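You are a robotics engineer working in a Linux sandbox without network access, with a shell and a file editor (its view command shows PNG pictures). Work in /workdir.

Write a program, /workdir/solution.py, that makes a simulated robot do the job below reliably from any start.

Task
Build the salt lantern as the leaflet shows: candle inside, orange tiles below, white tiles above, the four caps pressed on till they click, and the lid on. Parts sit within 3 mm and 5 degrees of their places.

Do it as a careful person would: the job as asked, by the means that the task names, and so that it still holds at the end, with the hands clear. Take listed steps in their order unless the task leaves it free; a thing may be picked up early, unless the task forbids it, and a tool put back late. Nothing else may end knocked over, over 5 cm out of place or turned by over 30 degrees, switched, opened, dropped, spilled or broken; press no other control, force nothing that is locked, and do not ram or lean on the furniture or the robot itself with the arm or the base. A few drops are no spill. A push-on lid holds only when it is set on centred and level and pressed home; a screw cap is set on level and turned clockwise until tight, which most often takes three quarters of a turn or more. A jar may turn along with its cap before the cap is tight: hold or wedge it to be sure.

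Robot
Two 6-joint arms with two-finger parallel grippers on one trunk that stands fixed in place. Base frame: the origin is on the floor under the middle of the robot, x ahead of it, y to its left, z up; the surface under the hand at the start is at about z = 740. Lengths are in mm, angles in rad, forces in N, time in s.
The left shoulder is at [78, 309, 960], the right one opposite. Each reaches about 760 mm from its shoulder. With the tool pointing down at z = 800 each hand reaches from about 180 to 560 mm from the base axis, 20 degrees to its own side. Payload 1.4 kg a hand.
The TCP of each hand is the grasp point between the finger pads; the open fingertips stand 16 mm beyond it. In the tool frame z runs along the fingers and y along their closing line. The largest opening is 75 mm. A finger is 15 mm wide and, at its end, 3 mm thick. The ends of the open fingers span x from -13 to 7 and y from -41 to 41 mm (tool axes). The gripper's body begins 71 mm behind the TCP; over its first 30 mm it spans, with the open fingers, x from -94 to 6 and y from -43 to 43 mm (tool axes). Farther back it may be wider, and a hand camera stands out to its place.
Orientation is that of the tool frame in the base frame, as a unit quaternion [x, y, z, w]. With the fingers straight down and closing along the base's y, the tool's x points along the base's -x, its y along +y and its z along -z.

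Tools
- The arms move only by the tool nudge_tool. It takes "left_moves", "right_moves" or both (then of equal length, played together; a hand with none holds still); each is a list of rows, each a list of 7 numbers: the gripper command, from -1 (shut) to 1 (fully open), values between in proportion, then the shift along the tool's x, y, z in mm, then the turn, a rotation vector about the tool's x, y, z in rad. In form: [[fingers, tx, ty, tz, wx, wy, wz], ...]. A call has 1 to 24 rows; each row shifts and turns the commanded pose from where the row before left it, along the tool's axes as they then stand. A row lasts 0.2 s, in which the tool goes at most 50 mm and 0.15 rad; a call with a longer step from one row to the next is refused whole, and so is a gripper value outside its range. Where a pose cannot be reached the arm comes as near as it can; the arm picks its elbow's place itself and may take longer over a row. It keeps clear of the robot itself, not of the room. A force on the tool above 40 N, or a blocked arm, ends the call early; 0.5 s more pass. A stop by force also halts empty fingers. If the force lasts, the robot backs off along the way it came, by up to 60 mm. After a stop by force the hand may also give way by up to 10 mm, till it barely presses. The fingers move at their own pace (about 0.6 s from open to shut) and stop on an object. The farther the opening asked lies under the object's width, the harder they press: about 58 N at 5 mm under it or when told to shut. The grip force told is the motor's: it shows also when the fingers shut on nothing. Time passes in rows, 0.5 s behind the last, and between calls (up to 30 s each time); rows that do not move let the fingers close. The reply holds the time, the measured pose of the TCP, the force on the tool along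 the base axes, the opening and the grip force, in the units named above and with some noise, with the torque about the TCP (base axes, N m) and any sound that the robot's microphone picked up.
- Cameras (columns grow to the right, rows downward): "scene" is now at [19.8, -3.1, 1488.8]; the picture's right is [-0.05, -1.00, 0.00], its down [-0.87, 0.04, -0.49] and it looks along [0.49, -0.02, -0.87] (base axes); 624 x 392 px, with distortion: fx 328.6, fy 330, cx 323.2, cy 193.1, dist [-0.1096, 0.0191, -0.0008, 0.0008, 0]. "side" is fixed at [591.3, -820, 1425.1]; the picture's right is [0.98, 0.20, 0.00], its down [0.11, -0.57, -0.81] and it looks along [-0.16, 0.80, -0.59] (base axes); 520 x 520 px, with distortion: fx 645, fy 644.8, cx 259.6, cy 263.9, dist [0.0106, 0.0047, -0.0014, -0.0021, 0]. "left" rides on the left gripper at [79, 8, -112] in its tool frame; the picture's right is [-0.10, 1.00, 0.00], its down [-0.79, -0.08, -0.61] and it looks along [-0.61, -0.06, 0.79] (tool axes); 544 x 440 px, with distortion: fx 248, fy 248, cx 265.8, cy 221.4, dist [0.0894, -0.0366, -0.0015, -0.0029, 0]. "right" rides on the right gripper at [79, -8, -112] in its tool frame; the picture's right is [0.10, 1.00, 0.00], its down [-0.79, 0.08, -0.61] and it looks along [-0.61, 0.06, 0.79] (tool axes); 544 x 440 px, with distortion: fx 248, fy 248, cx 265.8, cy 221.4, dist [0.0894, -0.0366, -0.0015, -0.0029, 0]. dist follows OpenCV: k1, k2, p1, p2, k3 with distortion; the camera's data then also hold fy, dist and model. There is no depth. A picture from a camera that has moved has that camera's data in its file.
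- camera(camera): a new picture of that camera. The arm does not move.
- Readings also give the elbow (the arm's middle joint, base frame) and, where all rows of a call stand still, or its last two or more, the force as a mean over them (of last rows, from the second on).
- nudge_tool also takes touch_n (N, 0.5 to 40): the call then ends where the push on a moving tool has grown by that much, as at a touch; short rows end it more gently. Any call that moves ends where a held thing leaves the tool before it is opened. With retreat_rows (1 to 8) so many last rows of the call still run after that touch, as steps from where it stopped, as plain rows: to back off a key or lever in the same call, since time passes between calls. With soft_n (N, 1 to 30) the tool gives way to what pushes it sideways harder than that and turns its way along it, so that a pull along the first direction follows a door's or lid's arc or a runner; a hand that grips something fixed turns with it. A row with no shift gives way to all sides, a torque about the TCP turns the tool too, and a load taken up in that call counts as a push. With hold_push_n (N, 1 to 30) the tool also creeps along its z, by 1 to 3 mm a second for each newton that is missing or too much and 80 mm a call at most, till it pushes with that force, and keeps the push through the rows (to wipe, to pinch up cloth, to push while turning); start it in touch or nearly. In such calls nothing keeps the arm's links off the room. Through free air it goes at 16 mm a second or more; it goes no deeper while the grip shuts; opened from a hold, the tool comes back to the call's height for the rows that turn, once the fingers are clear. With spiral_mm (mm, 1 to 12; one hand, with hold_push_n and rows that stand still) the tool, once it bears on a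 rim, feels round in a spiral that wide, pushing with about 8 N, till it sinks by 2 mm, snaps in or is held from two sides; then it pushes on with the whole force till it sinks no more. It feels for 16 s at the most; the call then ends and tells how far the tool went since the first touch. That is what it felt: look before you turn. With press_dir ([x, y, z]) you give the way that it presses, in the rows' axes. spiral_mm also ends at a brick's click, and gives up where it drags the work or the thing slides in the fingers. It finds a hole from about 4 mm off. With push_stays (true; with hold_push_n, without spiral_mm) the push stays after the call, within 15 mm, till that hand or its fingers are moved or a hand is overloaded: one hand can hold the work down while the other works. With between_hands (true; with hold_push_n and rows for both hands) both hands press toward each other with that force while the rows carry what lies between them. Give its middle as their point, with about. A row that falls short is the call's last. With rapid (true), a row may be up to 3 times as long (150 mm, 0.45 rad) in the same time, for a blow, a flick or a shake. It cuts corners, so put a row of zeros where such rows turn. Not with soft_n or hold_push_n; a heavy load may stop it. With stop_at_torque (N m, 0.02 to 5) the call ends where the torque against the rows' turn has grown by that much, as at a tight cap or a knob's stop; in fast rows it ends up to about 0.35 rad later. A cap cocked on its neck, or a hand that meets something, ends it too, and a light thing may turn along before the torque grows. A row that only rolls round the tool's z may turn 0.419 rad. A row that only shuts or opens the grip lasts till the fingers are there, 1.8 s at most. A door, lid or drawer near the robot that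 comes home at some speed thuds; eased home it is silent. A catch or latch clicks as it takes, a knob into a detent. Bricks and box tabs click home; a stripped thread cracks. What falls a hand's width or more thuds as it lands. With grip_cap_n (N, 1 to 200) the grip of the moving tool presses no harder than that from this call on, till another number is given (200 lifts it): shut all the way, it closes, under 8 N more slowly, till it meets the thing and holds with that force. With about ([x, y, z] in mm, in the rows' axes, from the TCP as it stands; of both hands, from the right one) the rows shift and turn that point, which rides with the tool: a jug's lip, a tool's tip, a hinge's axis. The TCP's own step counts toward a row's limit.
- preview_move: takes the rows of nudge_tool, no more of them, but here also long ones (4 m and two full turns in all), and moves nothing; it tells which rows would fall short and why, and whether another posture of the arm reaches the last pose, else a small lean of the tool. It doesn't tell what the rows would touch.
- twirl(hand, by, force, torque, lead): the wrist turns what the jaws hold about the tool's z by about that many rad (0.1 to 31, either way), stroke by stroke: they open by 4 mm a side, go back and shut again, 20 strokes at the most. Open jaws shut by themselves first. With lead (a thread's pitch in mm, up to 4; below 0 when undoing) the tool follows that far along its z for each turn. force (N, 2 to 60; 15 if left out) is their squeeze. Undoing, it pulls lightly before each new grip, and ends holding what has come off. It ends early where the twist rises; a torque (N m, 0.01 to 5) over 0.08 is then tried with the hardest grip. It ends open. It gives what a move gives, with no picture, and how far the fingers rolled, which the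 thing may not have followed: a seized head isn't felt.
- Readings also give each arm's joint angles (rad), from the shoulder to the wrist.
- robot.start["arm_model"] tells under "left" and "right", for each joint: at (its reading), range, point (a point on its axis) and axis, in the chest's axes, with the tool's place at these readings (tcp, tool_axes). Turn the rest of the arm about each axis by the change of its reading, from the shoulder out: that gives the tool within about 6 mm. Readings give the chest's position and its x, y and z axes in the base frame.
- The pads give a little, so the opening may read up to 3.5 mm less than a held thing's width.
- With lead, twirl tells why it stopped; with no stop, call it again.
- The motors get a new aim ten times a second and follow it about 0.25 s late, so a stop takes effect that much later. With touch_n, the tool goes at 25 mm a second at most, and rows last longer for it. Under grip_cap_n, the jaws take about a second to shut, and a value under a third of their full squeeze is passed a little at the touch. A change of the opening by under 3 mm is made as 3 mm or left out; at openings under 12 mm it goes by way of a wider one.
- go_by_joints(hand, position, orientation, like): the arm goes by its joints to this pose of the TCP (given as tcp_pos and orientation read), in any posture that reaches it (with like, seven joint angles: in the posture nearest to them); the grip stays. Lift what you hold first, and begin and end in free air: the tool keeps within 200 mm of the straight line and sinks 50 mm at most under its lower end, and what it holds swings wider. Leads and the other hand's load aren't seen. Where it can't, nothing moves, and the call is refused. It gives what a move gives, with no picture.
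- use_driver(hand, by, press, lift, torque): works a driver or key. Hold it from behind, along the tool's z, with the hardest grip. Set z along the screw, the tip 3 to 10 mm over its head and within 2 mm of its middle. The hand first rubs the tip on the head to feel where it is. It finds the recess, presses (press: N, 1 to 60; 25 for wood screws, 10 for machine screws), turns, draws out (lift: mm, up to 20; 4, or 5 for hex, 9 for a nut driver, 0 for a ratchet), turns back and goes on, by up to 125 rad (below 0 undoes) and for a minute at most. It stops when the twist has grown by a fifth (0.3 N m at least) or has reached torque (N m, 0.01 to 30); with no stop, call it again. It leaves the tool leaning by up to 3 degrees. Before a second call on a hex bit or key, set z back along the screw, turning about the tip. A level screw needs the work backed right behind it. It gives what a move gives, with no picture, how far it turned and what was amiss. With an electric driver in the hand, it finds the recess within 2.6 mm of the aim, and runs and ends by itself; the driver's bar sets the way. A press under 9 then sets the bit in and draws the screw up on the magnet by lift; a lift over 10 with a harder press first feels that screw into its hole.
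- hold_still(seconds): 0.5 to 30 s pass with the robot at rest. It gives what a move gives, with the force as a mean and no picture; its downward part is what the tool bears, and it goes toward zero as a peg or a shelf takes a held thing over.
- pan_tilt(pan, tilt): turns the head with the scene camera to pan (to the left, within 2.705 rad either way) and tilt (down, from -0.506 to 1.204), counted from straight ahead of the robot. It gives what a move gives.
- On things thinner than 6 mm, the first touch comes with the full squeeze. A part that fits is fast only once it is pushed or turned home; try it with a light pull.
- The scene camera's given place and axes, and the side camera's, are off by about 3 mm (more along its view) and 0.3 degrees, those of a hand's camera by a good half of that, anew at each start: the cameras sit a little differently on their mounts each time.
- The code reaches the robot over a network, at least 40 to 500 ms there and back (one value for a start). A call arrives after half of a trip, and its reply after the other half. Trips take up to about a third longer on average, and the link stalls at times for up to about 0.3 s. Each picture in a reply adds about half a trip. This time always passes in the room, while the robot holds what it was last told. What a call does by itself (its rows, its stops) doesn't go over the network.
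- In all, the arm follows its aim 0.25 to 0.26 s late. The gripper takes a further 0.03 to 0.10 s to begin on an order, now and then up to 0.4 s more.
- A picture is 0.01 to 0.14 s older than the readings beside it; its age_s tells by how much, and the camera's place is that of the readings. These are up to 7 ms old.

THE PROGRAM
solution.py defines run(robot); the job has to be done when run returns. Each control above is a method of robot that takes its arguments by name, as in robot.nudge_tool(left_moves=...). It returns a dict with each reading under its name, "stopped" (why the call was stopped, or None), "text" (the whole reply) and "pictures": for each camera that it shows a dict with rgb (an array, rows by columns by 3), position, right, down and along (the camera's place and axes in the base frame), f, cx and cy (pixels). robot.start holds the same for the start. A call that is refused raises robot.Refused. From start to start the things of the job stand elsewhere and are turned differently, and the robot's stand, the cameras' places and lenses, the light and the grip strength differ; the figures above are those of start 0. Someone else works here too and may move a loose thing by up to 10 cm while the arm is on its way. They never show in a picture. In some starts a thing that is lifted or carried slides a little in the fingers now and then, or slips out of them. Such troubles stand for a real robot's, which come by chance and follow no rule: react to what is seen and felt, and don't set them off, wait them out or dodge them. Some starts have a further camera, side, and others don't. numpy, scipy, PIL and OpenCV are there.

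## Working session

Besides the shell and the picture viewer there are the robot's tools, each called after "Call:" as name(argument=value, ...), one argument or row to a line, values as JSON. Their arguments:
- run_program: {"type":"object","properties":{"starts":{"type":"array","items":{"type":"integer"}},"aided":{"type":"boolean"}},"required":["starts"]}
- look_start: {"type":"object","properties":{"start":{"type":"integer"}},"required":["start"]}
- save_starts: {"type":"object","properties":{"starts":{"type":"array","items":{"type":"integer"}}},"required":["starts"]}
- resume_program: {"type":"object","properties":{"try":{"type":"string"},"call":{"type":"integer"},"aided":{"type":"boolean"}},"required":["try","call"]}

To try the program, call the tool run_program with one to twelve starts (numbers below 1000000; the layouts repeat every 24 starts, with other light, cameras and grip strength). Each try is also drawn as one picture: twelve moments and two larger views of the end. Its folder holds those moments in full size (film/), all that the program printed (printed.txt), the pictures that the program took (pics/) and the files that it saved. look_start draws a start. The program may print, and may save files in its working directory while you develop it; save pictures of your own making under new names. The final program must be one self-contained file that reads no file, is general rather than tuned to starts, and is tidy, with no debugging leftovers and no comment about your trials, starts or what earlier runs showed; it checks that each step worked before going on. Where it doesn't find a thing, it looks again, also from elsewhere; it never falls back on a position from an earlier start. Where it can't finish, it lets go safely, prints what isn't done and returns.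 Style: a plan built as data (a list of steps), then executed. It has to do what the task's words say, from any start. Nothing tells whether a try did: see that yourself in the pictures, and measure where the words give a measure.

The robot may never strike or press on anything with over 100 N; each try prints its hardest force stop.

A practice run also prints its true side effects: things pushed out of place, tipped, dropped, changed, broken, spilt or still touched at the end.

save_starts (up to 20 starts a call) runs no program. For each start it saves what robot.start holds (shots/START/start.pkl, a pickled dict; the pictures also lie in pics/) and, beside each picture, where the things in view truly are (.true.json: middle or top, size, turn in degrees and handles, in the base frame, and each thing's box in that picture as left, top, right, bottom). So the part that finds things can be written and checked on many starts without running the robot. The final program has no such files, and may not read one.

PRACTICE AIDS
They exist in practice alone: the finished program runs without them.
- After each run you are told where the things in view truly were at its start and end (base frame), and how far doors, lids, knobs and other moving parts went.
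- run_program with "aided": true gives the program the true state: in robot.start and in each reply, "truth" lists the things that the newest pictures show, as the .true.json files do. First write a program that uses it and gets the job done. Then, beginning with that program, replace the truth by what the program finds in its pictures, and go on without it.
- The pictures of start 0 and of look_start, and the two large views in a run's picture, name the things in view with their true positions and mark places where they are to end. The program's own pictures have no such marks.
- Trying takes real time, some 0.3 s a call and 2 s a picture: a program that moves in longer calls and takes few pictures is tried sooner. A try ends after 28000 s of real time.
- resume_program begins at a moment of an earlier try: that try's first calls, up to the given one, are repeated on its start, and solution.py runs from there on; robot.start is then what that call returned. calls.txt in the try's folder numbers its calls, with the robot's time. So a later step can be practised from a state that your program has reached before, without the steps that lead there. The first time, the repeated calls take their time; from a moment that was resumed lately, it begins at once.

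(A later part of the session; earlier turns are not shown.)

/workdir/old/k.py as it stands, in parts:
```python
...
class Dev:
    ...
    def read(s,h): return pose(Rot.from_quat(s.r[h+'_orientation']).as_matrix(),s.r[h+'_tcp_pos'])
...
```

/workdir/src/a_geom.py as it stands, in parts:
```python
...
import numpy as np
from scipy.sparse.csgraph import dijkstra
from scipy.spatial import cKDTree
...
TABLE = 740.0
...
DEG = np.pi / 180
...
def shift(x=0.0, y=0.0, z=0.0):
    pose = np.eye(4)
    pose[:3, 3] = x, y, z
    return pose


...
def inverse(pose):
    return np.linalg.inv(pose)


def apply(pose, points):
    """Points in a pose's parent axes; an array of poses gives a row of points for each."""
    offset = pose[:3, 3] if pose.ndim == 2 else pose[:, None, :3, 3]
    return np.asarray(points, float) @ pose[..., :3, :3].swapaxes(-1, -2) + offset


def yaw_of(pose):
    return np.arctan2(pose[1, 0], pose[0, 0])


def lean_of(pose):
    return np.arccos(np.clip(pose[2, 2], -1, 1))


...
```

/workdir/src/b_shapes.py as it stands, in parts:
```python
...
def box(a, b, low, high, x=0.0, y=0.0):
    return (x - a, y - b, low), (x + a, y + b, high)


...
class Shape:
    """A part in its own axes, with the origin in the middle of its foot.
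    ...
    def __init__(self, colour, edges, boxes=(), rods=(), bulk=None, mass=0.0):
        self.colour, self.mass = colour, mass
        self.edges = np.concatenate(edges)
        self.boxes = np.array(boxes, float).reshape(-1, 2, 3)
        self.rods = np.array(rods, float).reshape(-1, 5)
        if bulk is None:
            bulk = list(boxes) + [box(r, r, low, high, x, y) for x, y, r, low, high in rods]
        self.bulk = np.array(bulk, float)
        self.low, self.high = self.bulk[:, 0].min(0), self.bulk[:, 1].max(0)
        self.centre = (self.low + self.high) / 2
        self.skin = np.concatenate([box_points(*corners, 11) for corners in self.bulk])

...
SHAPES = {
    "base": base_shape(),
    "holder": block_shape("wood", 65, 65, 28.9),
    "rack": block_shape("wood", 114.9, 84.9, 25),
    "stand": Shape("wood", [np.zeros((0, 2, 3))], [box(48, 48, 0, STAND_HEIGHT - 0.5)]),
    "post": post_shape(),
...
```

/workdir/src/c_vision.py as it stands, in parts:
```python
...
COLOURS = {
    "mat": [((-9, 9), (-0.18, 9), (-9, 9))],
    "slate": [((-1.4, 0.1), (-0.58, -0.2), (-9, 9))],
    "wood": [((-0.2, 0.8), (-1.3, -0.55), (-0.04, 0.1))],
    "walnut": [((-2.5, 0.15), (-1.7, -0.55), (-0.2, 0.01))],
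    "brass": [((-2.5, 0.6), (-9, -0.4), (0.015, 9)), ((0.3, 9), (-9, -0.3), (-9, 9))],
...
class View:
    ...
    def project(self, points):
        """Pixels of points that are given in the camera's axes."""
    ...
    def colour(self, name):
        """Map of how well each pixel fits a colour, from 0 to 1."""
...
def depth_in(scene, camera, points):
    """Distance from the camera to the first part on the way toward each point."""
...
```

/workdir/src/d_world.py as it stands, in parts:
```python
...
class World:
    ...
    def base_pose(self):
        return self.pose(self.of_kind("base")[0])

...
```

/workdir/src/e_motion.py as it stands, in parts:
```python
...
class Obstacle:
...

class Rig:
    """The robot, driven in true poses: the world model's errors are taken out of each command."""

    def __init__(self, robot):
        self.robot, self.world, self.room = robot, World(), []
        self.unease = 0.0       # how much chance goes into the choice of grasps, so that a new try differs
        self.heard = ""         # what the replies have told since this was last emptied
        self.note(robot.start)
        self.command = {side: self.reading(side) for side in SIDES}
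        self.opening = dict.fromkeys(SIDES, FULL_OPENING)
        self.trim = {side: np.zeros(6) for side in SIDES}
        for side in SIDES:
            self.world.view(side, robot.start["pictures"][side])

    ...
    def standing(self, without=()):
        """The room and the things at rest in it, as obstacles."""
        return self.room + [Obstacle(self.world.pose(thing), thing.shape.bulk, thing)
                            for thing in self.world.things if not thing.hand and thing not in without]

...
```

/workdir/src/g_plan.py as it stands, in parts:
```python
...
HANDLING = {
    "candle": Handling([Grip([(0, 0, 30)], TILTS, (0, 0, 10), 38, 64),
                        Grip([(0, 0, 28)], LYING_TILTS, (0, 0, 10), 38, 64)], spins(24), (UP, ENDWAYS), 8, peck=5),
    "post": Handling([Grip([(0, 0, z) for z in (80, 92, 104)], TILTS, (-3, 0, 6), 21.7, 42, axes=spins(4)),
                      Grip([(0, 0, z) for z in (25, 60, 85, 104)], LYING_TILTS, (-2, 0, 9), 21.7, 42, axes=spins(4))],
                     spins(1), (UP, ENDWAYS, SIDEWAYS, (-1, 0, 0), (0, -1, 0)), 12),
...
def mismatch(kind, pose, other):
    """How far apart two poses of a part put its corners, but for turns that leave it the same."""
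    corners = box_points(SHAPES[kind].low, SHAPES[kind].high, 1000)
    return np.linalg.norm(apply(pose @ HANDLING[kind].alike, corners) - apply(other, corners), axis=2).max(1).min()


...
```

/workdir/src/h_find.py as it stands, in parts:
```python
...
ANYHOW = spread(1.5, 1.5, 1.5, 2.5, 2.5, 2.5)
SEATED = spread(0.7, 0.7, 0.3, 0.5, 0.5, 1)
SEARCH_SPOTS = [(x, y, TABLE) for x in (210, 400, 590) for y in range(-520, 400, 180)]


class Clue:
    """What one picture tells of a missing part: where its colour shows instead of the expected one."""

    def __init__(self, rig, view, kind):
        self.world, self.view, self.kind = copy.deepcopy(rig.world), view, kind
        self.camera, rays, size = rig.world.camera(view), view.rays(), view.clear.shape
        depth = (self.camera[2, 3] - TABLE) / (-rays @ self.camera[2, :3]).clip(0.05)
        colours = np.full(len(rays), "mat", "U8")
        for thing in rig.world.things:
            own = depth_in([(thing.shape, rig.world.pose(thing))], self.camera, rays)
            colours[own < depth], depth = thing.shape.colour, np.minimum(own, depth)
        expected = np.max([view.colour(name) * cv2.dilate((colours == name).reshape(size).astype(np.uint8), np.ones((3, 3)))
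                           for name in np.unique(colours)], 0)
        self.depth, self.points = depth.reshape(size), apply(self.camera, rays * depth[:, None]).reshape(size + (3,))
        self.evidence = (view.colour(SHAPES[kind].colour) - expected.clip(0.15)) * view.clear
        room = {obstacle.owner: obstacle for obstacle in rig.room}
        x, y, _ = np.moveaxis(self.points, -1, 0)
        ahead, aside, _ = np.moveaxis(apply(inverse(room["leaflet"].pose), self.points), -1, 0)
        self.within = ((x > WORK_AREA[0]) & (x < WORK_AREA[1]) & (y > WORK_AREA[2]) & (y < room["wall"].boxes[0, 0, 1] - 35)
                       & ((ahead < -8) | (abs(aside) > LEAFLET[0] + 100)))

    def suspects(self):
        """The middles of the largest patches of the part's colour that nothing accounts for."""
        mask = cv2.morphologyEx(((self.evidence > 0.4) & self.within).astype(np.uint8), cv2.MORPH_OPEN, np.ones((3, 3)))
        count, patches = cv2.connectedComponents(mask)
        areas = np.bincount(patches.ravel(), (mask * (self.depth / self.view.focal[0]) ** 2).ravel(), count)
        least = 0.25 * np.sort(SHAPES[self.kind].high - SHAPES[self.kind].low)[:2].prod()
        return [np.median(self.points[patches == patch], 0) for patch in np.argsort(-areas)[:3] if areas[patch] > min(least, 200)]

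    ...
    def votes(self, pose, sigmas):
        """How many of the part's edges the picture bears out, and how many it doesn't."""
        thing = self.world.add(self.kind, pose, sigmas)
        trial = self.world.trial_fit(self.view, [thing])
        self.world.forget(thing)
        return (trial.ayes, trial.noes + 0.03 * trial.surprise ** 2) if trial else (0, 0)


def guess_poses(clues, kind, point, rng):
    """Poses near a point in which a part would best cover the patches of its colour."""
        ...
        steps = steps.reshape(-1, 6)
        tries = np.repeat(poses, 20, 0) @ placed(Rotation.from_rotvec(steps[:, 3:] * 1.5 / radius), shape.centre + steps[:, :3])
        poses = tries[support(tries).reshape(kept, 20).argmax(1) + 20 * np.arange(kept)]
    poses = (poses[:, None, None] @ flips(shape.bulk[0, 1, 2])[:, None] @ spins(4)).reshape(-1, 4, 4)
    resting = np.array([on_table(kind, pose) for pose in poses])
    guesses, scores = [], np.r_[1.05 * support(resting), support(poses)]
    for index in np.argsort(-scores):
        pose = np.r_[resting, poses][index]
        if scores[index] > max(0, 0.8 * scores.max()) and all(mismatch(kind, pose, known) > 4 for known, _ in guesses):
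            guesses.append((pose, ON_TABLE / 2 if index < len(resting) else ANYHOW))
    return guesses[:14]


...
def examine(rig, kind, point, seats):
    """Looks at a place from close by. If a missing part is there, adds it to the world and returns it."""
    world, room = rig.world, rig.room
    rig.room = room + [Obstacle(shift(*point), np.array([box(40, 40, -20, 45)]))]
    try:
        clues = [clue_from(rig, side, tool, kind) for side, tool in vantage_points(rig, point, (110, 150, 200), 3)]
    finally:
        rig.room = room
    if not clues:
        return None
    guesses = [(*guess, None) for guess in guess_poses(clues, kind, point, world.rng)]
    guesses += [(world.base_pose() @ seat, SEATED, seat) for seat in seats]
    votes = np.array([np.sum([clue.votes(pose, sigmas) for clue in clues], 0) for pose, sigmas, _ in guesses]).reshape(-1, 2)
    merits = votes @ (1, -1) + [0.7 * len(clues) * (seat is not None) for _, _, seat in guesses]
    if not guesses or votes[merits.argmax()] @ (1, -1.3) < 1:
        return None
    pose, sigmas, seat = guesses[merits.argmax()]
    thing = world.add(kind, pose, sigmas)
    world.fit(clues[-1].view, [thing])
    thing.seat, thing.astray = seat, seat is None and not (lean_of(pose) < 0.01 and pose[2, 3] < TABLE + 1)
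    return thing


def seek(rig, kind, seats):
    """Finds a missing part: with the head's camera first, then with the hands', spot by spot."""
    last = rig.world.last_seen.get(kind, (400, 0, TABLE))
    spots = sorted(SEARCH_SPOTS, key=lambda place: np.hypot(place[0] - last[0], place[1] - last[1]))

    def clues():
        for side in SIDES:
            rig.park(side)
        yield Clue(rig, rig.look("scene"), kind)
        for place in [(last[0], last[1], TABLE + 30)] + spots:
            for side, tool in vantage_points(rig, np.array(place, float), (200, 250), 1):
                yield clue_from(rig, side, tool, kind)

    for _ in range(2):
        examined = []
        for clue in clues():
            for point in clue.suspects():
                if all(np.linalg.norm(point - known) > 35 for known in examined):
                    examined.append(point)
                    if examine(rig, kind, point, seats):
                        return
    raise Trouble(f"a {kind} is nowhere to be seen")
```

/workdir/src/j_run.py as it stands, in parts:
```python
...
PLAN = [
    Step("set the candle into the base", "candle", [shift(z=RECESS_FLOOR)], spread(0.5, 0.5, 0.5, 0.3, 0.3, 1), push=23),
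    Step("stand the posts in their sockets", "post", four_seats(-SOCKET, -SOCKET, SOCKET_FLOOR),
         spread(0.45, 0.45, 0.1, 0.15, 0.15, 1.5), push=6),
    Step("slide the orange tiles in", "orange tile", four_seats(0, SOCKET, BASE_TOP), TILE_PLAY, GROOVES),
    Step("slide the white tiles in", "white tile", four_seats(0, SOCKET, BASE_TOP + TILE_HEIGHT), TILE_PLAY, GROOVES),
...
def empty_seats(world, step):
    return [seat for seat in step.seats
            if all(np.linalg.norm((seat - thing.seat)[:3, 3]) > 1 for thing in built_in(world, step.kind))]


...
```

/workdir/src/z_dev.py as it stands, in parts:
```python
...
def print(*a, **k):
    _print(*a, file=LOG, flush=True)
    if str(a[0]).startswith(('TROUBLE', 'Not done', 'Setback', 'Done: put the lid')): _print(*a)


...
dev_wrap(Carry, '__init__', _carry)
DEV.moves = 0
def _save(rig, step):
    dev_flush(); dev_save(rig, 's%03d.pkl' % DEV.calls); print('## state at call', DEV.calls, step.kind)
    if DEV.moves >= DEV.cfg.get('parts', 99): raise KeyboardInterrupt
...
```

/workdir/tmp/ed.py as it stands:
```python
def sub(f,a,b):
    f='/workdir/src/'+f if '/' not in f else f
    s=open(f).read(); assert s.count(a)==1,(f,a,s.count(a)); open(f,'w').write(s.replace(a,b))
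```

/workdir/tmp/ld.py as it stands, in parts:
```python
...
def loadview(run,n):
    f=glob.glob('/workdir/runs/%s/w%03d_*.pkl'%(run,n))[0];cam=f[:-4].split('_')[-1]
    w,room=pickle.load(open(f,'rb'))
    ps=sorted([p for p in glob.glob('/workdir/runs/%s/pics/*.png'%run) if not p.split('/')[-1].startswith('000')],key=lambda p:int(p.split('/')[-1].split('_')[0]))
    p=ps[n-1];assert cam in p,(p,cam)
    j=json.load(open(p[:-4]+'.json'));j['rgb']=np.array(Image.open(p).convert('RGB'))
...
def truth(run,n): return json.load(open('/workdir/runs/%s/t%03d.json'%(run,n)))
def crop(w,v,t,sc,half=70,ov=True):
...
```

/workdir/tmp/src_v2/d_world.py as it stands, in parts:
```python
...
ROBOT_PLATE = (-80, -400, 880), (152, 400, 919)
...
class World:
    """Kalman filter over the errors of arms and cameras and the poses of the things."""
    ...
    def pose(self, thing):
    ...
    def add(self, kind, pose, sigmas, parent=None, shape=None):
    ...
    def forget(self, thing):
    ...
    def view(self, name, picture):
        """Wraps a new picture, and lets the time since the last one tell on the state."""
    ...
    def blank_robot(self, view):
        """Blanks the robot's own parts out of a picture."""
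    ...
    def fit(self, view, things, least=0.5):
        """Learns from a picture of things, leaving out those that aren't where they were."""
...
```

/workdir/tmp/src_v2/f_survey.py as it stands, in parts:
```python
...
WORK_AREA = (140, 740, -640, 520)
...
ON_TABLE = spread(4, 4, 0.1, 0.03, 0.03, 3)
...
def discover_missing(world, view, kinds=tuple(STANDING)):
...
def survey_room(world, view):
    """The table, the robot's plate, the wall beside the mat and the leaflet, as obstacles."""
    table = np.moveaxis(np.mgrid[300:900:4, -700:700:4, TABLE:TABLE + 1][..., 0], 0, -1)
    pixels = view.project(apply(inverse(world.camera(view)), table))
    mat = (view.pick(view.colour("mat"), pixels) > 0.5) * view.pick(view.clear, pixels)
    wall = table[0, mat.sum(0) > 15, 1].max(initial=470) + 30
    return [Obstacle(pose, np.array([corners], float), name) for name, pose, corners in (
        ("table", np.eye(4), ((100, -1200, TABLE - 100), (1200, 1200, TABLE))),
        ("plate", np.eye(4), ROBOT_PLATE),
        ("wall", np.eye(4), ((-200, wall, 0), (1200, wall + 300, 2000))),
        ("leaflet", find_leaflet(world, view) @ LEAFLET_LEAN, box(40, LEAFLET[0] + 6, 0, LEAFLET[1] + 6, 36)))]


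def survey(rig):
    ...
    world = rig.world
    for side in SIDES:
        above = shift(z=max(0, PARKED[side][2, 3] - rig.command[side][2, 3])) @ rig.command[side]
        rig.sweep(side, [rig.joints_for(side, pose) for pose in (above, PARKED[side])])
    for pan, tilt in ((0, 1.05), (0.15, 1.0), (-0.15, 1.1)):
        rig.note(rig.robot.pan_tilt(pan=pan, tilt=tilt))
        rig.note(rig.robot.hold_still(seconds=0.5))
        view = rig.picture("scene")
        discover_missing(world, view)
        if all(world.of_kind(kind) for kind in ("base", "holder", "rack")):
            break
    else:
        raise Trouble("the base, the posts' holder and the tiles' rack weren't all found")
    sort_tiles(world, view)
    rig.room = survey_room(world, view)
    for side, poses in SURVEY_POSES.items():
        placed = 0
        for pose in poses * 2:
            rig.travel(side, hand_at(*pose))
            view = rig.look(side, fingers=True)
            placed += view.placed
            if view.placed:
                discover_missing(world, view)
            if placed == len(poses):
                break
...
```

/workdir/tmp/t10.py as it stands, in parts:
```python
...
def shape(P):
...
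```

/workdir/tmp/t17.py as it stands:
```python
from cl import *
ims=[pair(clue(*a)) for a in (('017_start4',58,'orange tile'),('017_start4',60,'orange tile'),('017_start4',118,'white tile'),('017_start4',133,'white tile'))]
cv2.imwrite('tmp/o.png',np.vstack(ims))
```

View /workdir/tmp/o.png

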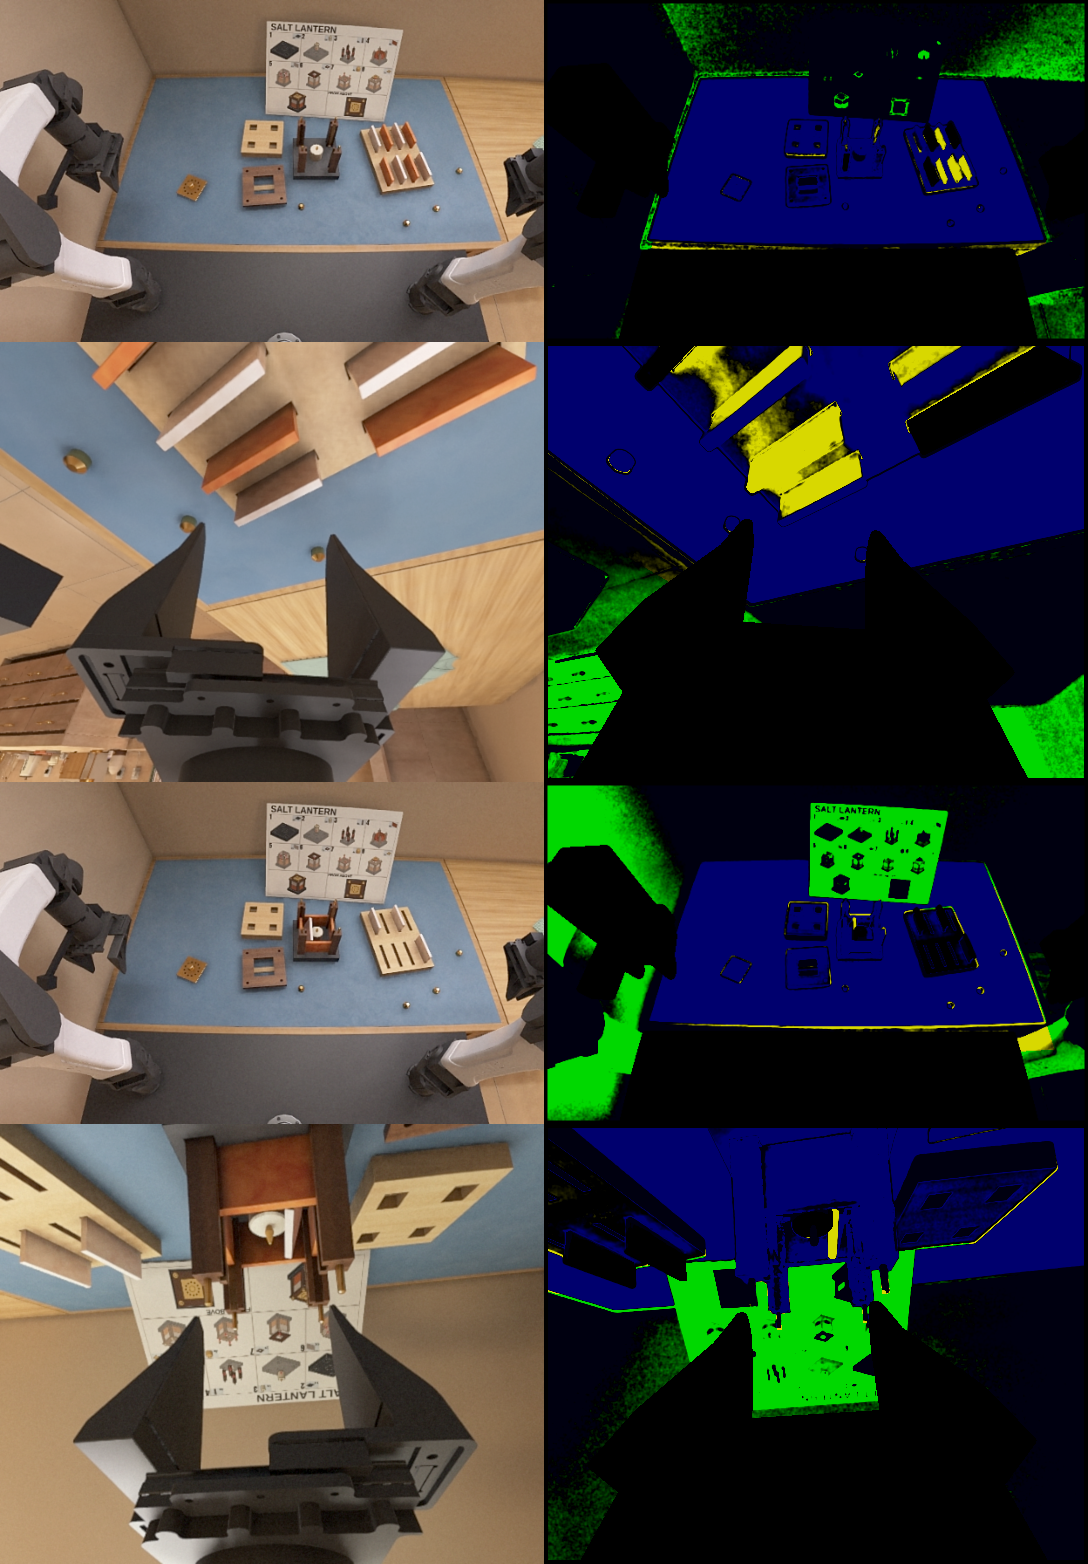

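```bash
cd /workdir/tmp && python3 - <<'E'
from ed import sub
s=open('/workdir/src/h_find.py').read()
a=s.index('class Clue:');b=s.index('    def suspects(self):')
s=s[:a]+'''class Clue:
    """What one picture tells of a missing part: where its colour shows instead of the expected one."""

    def __init__(self, rig, view, kind):
        self.world, self.view, self.kind = copy.deepcopy(rig.world), view, kind
        self.camera, self.known = rig.world.camera(view), rig.palette.study(rig, view)
        own = rig.palette.likelihood(view, SHAPES[kind].colour)
        expected = np.max([rig.palette.likelihood(view, name) * cv2.dilate(mask, np.ones((3, 3)))
                           for name, mask in self.known.masks.items()], 0)
        self.evidence = (own - expected - 0.2 * RARE) / (own + expected + RARE) * self.known.within

'''+s[b:]
s=s.replace("((self.evidence > 0.4) & self.within)","(self.evidence > 0.6)").replace("self.depth","self.known.depth").replace("self.points","self.known.points")
open('/workdir/src/h_find.py','w').write(s)

sub('e_motion.py','''class Rig:
''','''class Palette:
    """Learns from pictures of known things which tones each colour takes on, and how far the mat goes."""
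    lowest, steps, size = np.array([-3.2, -3.2, -0.45]), np.array([0.15, 0.08, 0.02]), (32, 48, 40)

    def __init__(self):
        self.counts = {name: np.zeros(self.size) for name in COLOURS}
        self.mat = np.array([(400, 0), (400, 0)], float)

    def bins(self, view):
        bins = ((view.tones - self.lowest) / self.steps).astype(int)
        return np.ravel_multi_index(np.moveaxis(bins, -1, 0), self.size, "clip")

    def likelihood(self, view, name):
        return gaussian_filter(self.counts[name], 1.0).ravel()[self.bins(view)] / (self.counts[name].sum() + 1)

    def study(self, rig, view):
        """Learns from a picture, and returns what the known things should look like in it."""
        camera, rays, size = rig.world.camera(view), view.rays(), view.clear.shape
        depth = ((camera[2, 3] - TABLE) / (-rays @ camera[2, :3]).clip(0.05)).reshape(size)
        colours = np.full(size, "mat", "U8")
        for thing in rig.world.things:
            own = depth_in([(thing.shape, rig.world.pose(thing))], camera, rays).reshape(size)
            colours[own < depth], depth = thing.shape.colour, np.minimum(own, depth)
        points = apply(camera, rays.reshape(size + (3,)) * depth[..., None])
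        flat, area = points[..., :2], np.reshape(WORK_AREA, (2, 2)).T
        mat = (colours == "mat") & (view.colour("mat") > 0.9) & ((flat > area[0]) & (flat < area[1])).all(2)
        mat = np.r_[self.mat, flat[cv2.erode(mat * view.clear, np.ones((9, 9))) > 0]]
        self.mat = np.array([mat.min(0), mat.max(0)])
        leaflet = apply(inverse(rig.room["leaflet"].pose), points)
        within = ((flat > self.mat[0]) & (flat < self.mat[1])).all(2) * (leaflet[..., 0] < -12) * view.clear
        masks = {name: (colours == name).astype(np.uint8) for name in COLOURS}
        for name, mask in masks.items():
            seen = self.bins(view)[cv2.erode(mask, np.ones((3, 3))) * within > 0]
            self.counts[name] += np.bincount(seen, minlength=np.prod(self.size)).reshape(self.size)
        return SimpleNamespace(depth=depth, points=points, within=within, masks=masks)


class Rig:
''')
sub('a_geom.py',"from scipy.sparse.csgraph","from scipy.ndimage import gaussian_filter\nfrom scipy.sparse.csgraph")
sub('h_find.py','SEARCH_SPOTS =','RARE = 2e-5                     # a tone with this likelihood hardly ever shows on a colour\nSEARCH_SPOTS =')
sub('e_motion.py',"self.robot, self.world, self.room = robot, World(), []","self.robot, self.world, self.palette, self.room = robot, World(), Palette(), {}")
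sub('e_motion.py','''        return self.room + [Obstacle(self.world.pose(thing), thing.shape.bulk, thing)
                            for thing in self.world.things if not thing.hand and thing not in without]''','''        return [*self.room.values(), *(Obstacle(self.world.pose(thing), thing.shape.bulk, thing)
                                       for thing in self.world.things if not thing.hand and thing not in without)]''')
sub('f_survey.py','''    return [Obstacle(pose, np.array([corners], float), name) for name, pose, corners in (''','''    return {name: Obstacle(pose, np.array([corners], float), name) for name, pose, corners in (''')
sub('f_survey.py','''LEAFLET[1] + 6, 36)))]''','''LEAFLET[1] + 6, 36)))}''')
sub('f_survey.py','''        ("plate", np.eye(4), ROBOT_PLATE),
''','''        ("plate", np.eye(4), ROBOT_PLATE),
        ("body", np.eye(4), ((-100, -370, 900), (120, 370, 1500))),
''')
sub('f_survey.py','''    rig.room = survey_room(world, view)
''','''    rig.room = survey_room(world, view)
    rig.palette.study(rig, view)
''')
sub('f_survey.py','''                discover_missing(world, view)
            if placed''','''                discover_missing(world, view)
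                rig.palette.study(rig, view)
            if placed''')
sub('h_find.py','''    world, room = rig.world, rig.room
    rig.room = room + [Obstacle(shift(*point), np.array([box(40, 40, -20, 45)]))]
''','''    world, room = rig.world, rig.room
    rig.room = {**room, "unknown": Obstacle(shift(*point), np.array([box(40, 40, -20, 45)]))}
''')
E
cd ..; cat > tmp/cl.py <<'E'
from ld import *
import functools
def asrig(w,room,pal):
    if isinstance(room,list): room={o.owner:o for o in room}
    r=Rig.__new__(Rig);r.world=w;r.room=room;r.palette=pal;r.unease=0;return r
@functools.cache
def palette(run):
    pal=Palette();room=loadview(run,3)[1]
    for n in range(1,8):
        _,_,cam,j=loadview(run,n);w=loadview(run,max(n,2))[0];v=w.view(cam,j);w.blank_robot(v)
        if n>1: w.fit(v,w.things)
        pal.study(asrig(w,room,pal),v)
    return pal
def clue(run,n,kind,forget=None):
    w,room,cam,j=loadview(run,n);v=w.view(cam,j);w.blank_robot(v)
    if forget: forget(w)
    w.fit(v,[t for t in w.things if not t.hand])
    return Clue(asrig(w,room,palette(run)),v,kind)
def pair(c):
    im=(255*(c.view.rgb[...,::-1]/255.)**.75).astype(np.uint8);e=c.evidence
    ev=np.dstack([(-e).clip(0)*110,e.clip(0)*255,e.clip(0)*255]).astype(np.uint8)
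    return cv2.resize(np.hstack([im,ev]),(1088,440 if im.shape[1]==544 else 342))
E
python3 tmp/t17.py
```

```text
(no output)
```

View /workdir/tmp/o.png

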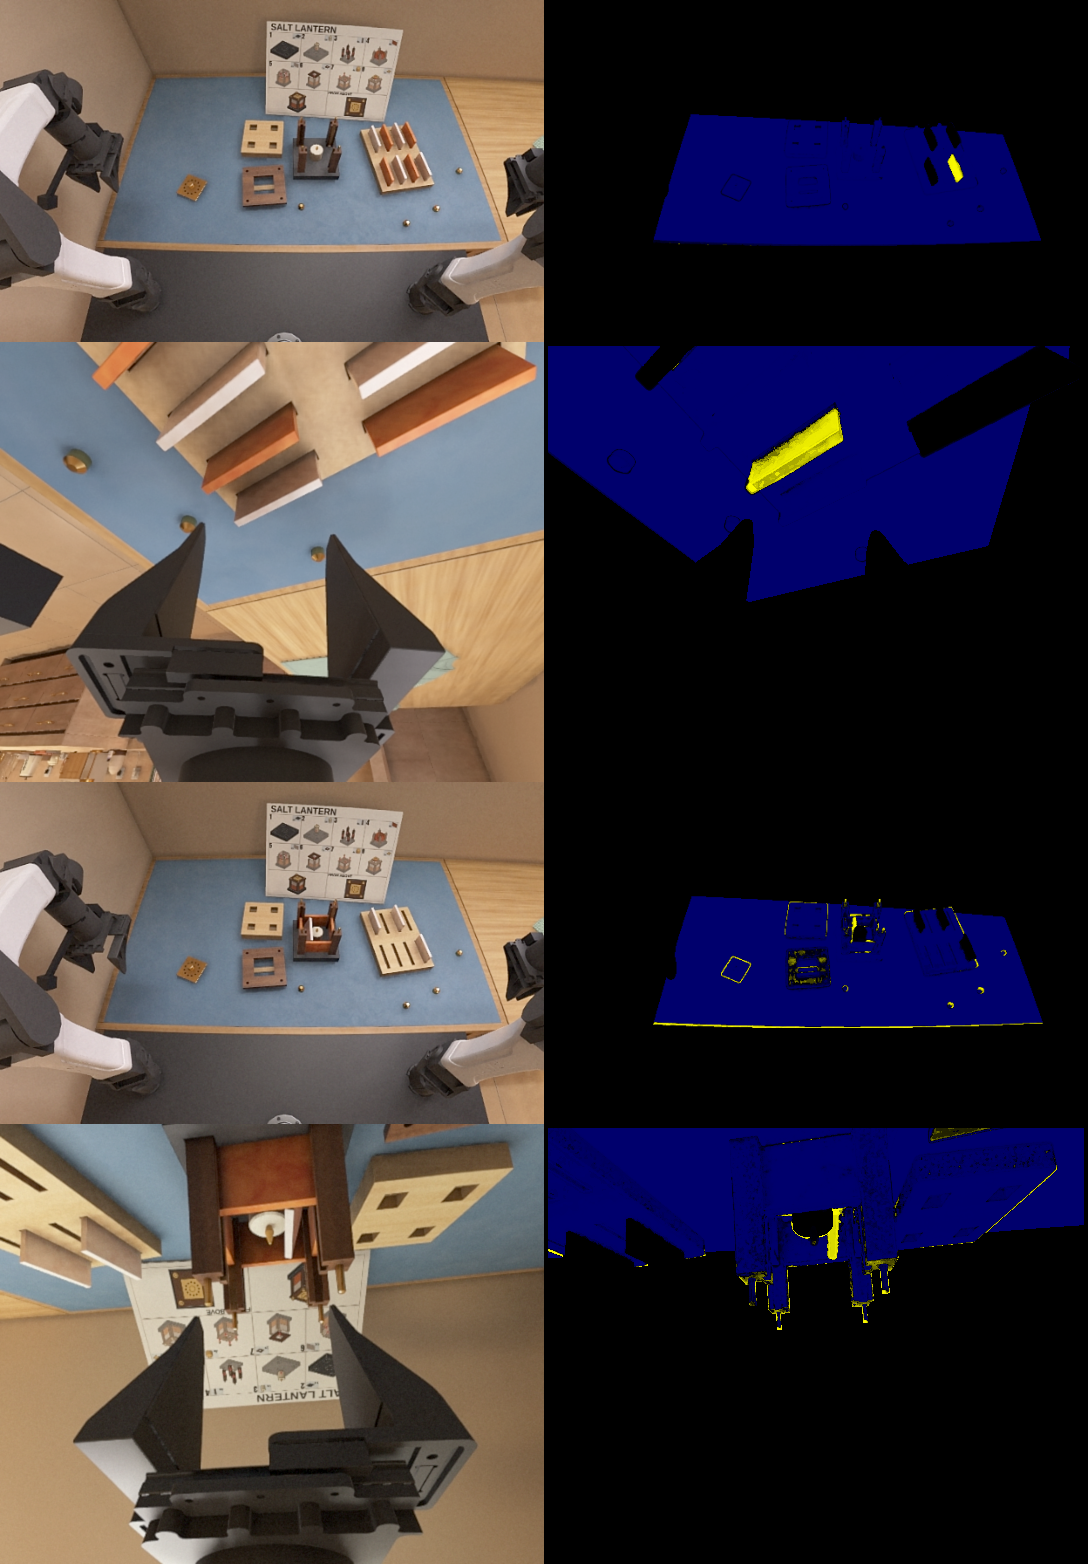

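```bash
cd /workdir/tmp && python3 - <<'E'
from ed import sub
sub('e_motion.py','''        leaflet = apply(inverse(rig.room["leaflet"].pose), points)
        within = ((flat > self.mat[0]) & (flat < self.mat[1])).all(2) * (leaflet[..., 0] < -12) * view.clear
''','''        leaflet = rig.room["leaflet"]
        open_air = depth_in([(Shape(None, [], leaflet.boxes), leaflet.pose)], camera, rays).reshape(size) > depth + 10
        within = ((flat > self.mat[0]) & (flat < self.mat[1])).all(2) * open_air * view.clear
''')
sub('b_shapes.py','self.edges = np.concatenate(edges)','self.edges = np.concatenate([np.zeros((0, 2, 3)), *edges])')
sub('b_shapes.py','Shape("wood", [np.zeros((0, 2, 3))], [box','Shape("wood", [], [box')
s=open('/workdir/src/h_find.py').read()
a=s.index('    if not clues:\n');b=s.index('def seek(')
s=s[:a]+'''    return identify(world, clues, kind, point, seats) if clues else None


def identify(world, clues, kind, point, seats):
    """Adds a part to the world in the pose that the colours and edges of some clues bear out best."""
    guesses = [(world.base_pose() @ seat, SEATED, seat) for seat in seats] + guess_poses(clues, kind, point, world.rng)
    supports = sum(clue.support(np.array([pose for pose, _, _ in guesses])) for clue in clues)
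    best, most = None, 1.0
    for (pose, sigmas, seat), support in zip(guesses, supports):
        if support > max(0, 0.6 * supports.max()):
            ayes, noes = np.sum([clue.votes(pose, sigmas) for clue in clues], 0)
            merit = ayes - noes + len(clues) * (0.7 * (seat is not None) + 3 * (support / supports.max() - 1))
            DEBUG(pose, sigmas, seat, support, ayes, noes, merit)
            if merit > most and ayes > 1.3 * noes:
                best, most = (pose, sigmas, seat), merit
    if not best:
        return None
    pose, sigmas, seat = best
    thing = world.add(kind, pose, sigmas)
    world.fit(clues[-1].view, [thing])
    thing.seat, thing.astray = seat, seat is None and not (lean_of(pose) < 0.01 and pose[2, 3] < TABLE + 1)
    return thing


'''+s[b:]
s=s.replace('''        if scores[index] > max(0, 0.8 * scores.max()) and all(mismatch(kind, pose, known) > 4 for known, _ in guesses):
            guesses.append((pose, ON_TABLE / 2 if index < len(resting) else ANYHOW))''','''        if not guesses or scores[index] > 0.8 * scores.max() and all(mismatch(kind, pose, known[0]) > 4 for known in guesses):
            guesses.append((pose, ON_TABLE / 2 if index < len(resting) else ANYHOW, None))''')
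open('/workdir/src/h_find.py','w').write(s)
sub('z_dev.py',"DEV.moves = 0\n","DEV.moves = 0\ndef DEBUG(*a): pass\n")
E
cd ..; cat > tmp/t18.py <<'E'
from cl import *
import re,sys
from multiprocessing import Pool
def case(a,verbose=False,show=None):
    run,kind,point,n0,n1,ns=a;t0=time.time()
    cl=[clue(run,n,kind) for n in range(n0,n1+1)];w=copy.deepcopy(cl[-1].world)
    step=[s for s in PLAN if s.kind==kind][0];seats=empty_seats(w,step) if ns else []
    if ns==1: seats=[min(seats,key=lambda s:np.linalg.norm(apply(w.base_pose()@s,SHAPES[kind].centre)-point))]
    out=[]
    sol.DEBUG=lambda pose,sg,seat,sup,ay,no,m:out.append('      %s z%s x%s %s sup %.0f %.1f:%.1f m %.1f'%(apply(pose,SHAPES[kind].centre),pose[:3,2],pose[:3,0],'seat' if seat is not None else 'table' if sg[2]<1 else '',sup,ay,no,m))
    t=identify(w,cl,kind,point,seats)
    res='None'
    if t:
        c=apply(w.pose(t),t.shape.centre);tr=[x for n in range(n0,n1+1) for x in truth(run,n)]
        # gauge from the nearest known thing
        offs=[(np.linalg.norm(apply(w.pose(k),k.shape.centre)-c),min((np.array(x['centre'])-apply(w.pose(k),k.shape.centre) for x in tr),key=np.linalg.norm)) for k in w.things if k is not t and k.kind in HANDLING]
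        off=[o for d,o in sorted(offs,key=lambda p:p[0]) if np.linalg.norm(o)<18][0]
        m=[x for x in tr if all(k in x['name'] for k in kind.split())]
        x=min(m,key=lambda x:np.linalg.norm(x['centre']-c)) if m else None
        res='%s lean %.0f yaw %.0f %s'%(c,lean_of(w.pose(t))/DEG,yaw_of(w.pose(t))/DEG,'SEATED' if t.seat is not None else '')+(' err %s tilt %s yaw %s'%(x['centre']-c-off,x['tilt'],x['yaw']) if x else '')
    if show:
        ims=[]
        for c in cl:
            if t: tt=c.world.add(kind,w.pose(t),ANYHOW/100)
            else: tt=c.world.add('cap',shift(*point),ANYHOW)
            ims.append(crop(c.world,c.view,tt,2,105));p=c.view.project(apply(inverse(c.camera)@c.world.pose(tt),tt.shape.centre))
            ims.append(cv2.resize(cv2.getRectSubPix(pair(c)[:,544:].copy(),(210,147),tuple(map(float,p))),(420,294)))
        cv2.imwrite(show,np.vstack([np.hstack(ims[::2]),np.hstack(ims[1::2])]))
    return '%s %s v%d %s -> %s %.0fs'%(run,kind,n0,point,res,time.time()-t0)+('\n'+'\n'.join(out) if verbose else '')
def cases(pat):
    for f in sorted(glob.glob('runs/'+pat+'/log.txt')):
        for m in re.finditer(r'EXAMINE (.*?) \[(.*?)\] v(\d+)\.\.(\d+) seats (\d)',open(f).read()):
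            p=np.array(m[2].split(),float)
            if p[0]>222 and abs(p[1])<540: yield f.split('/')[1],m[1],p,int(m[3]),int(m[4]),int(m[5])
if __name__=='__main__':
    cs=list(cases(sys.argv[1]))
    if len(sys.argv)>2:
        print(case([c for c in cs if c[3]==int(sys.argv[2])][0],True,'tmp/o.png'))
    else:
        for r in Pool(2).imap(case,cs): print(r,flush=True)
E
OMP_NUM_THREADS=1 python3 tmp/t18.py '01[67]_start[1245]'
```

```text
016_start2 orange tile v62 [ 571.6 -102.4  793.1] -> [ 571.7  -102.6   793.21] lean 0 yaw -90 SEATED err [-0.59  0.22  0.6 ] tilt 0 yaw 90.0 9s
017_start1 post v25 [432.2   1.7 764.2] -> [402.16  -1.78 778.37] lean 92 yaw -165  err [-0.12 -1.14 -0.43] tilt 90 yaw -154.0 12s
017_start1 orange tile v79 [522.5 -54.3 793. ] -> [522.89 -57.37 801.53] lean 3 yaw 89  err [-0.93  3.19 -7.72] tilt 0 yaw 90.0 9s
017_start4 orange tile v59 [ 441.  -410.4  765.1] -> [ 435.64 -390.71  778.67] lean 1 yaw -172  err [ 1.36  0.67 -0.55] tilt 0 yaw 8.0 8s
017_start4 orange tile v62 [ 550.2 -369.6  776.3] -> None 7s
017_start4 orange tile v65 [ 425.9 -347.1  778.9] -> [ 436.25 -389.85  777.67] lean 2 yaw -173  err [ 0.55 -0.05  0.46] tilt 0 yaw 8.0 4s
017_start4 orange tile v69 [ 385.4 -417.1  758. ] -> [ 437.95 -389.4   776.87] lean 180 yaw 7  err [-0.42  0.14  1.25] tilt 0 yaw 8.0 3s
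017_start4 orange tile v72 [ 380.3 -380.7  758.5] -> [ 436.26 -388.41  778.07] lean 1 yaw 7  err [ 0.92 -0.51  0.05] tilt 0 yaw 8.0 4s
017_start4 orange tile v91 [ 537.2 -100.3  792.8] -> [ 537.98 -105.36  793.12] lean 172 yaw 90  err [-1.04  6.02  0.48] tilt 0 yaw 90.0 4s
017_start4 white tile v132 [ 524.9 -102.6  766.7] -> [491.54 -71.61 795.71] lean 25 yaw -1  err [-0.52 -2.29 -2.76] tilt 17 yaw 0.0 4s
017_start4 frame v170 [401.1  35.9 740. ] -> [397.76  35.45 759.  ] lean 0 yaw -89  err [-0.43  0.08  0.34] tilt 0 yaw -88.0 6s
017_start5 post v25 [ 513.1 -129.2  740. ] -> [410.36 -97.22 778.33] lean 91 yaw 85  err [ 1.61 -0.04 -0.45] tilt 90 yaw 88.0 12s
017_start5 orange tile v83 [390.8 -48.2 767. ] -> None 8s
017_start5 orange tile v136 [375.8 -53.  793.1] -> [375.85 -56.14 817.17] lean 176 yaw 91  err [-1.1   2.79  3.86] tilt 6 yaw 89.0 5s
017_start5 orange tile v140 [422.4 -86.6 766.9] -> [368.62 -64.3  811.12] lean 92 yaw -20  err [ 6.2  10.89  9.87] tilt 6 yaw 89.0 5s
017_start5 orange tile v143 [353.1 -53.4 765.3] -> [375.7  -52.57 818.1 ] lean 171 yaw -92  err [-0.96 -0.93  2.9 ] tilt 6 yaw 89.0 5s
017_start5 orange tile v147 [367.7 -17.8 767. ] -> [376.85 -47.   819.93] lean 3 yaw -94  err [-2.13 -6.4   1.06] tilt 6 yaw 89.0 5s
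017_start5 orange tile v154 [481.9   7.9 766.9] -> None 5s
017_start5 orange tile v157 [424.4 -66.3 803. ] -> [378.54 -55.92 817.68] lean 6 yaw 88  err [-3.78  3.02  3.32] tilt 6 yaw 89.0 5s
017_start5 orange tile v161 [379.8 -16.  815.1] -> None 4s
017_start5 orange tile v164 [ 358.6 -230.3  774.4] -> None 3s
017_start5 orange tile v169 [422.4 -86.4 766.8] -> None 5s
017_start5 orange tile v172 [353.3 -53.3 765. ] -> None 5s
017_start5 orange tile v184 [399.1 -44.8 766.9] -> [390.12 -46.81 787.69] lean 122 yaw -141  err [ 4.86  0.44 -3.56] tilt 123 yaw 41.0 4s
017_start5 orange tile v188 [396.5 -44.3 766.9] -> [391.29 -48.51 788.05] lean 116 yaw 39  err [ 3.6   2.11 -3.92] tilt 123 yaw 41.0 5s
017_start5 orange tile v192 [398.2 -44.7 766.9] -> [389.   -46.51 785.92] lean 122 yaw 40  err [ 5.65 -0.05 -1.76] tilt 123 yaw 41.0 4s
017_start5 orange tile v196 [399.2 -39.4 766.9] -> [388.16 -46.07 786.71] lean 121 yaw -140  err [ 6.4  -0.53 -2.54] tilt 123 yaw 41.0 4s
017_start5 orange tile v200 [398.6 -43.8 766.9] -> None 4s
017_start5 orange tile v204 [426.  116.7 761.6] -> None 4s
017_start5 orange tile v207 [ 358.8 -230.9  779.6] -> None 3s
```

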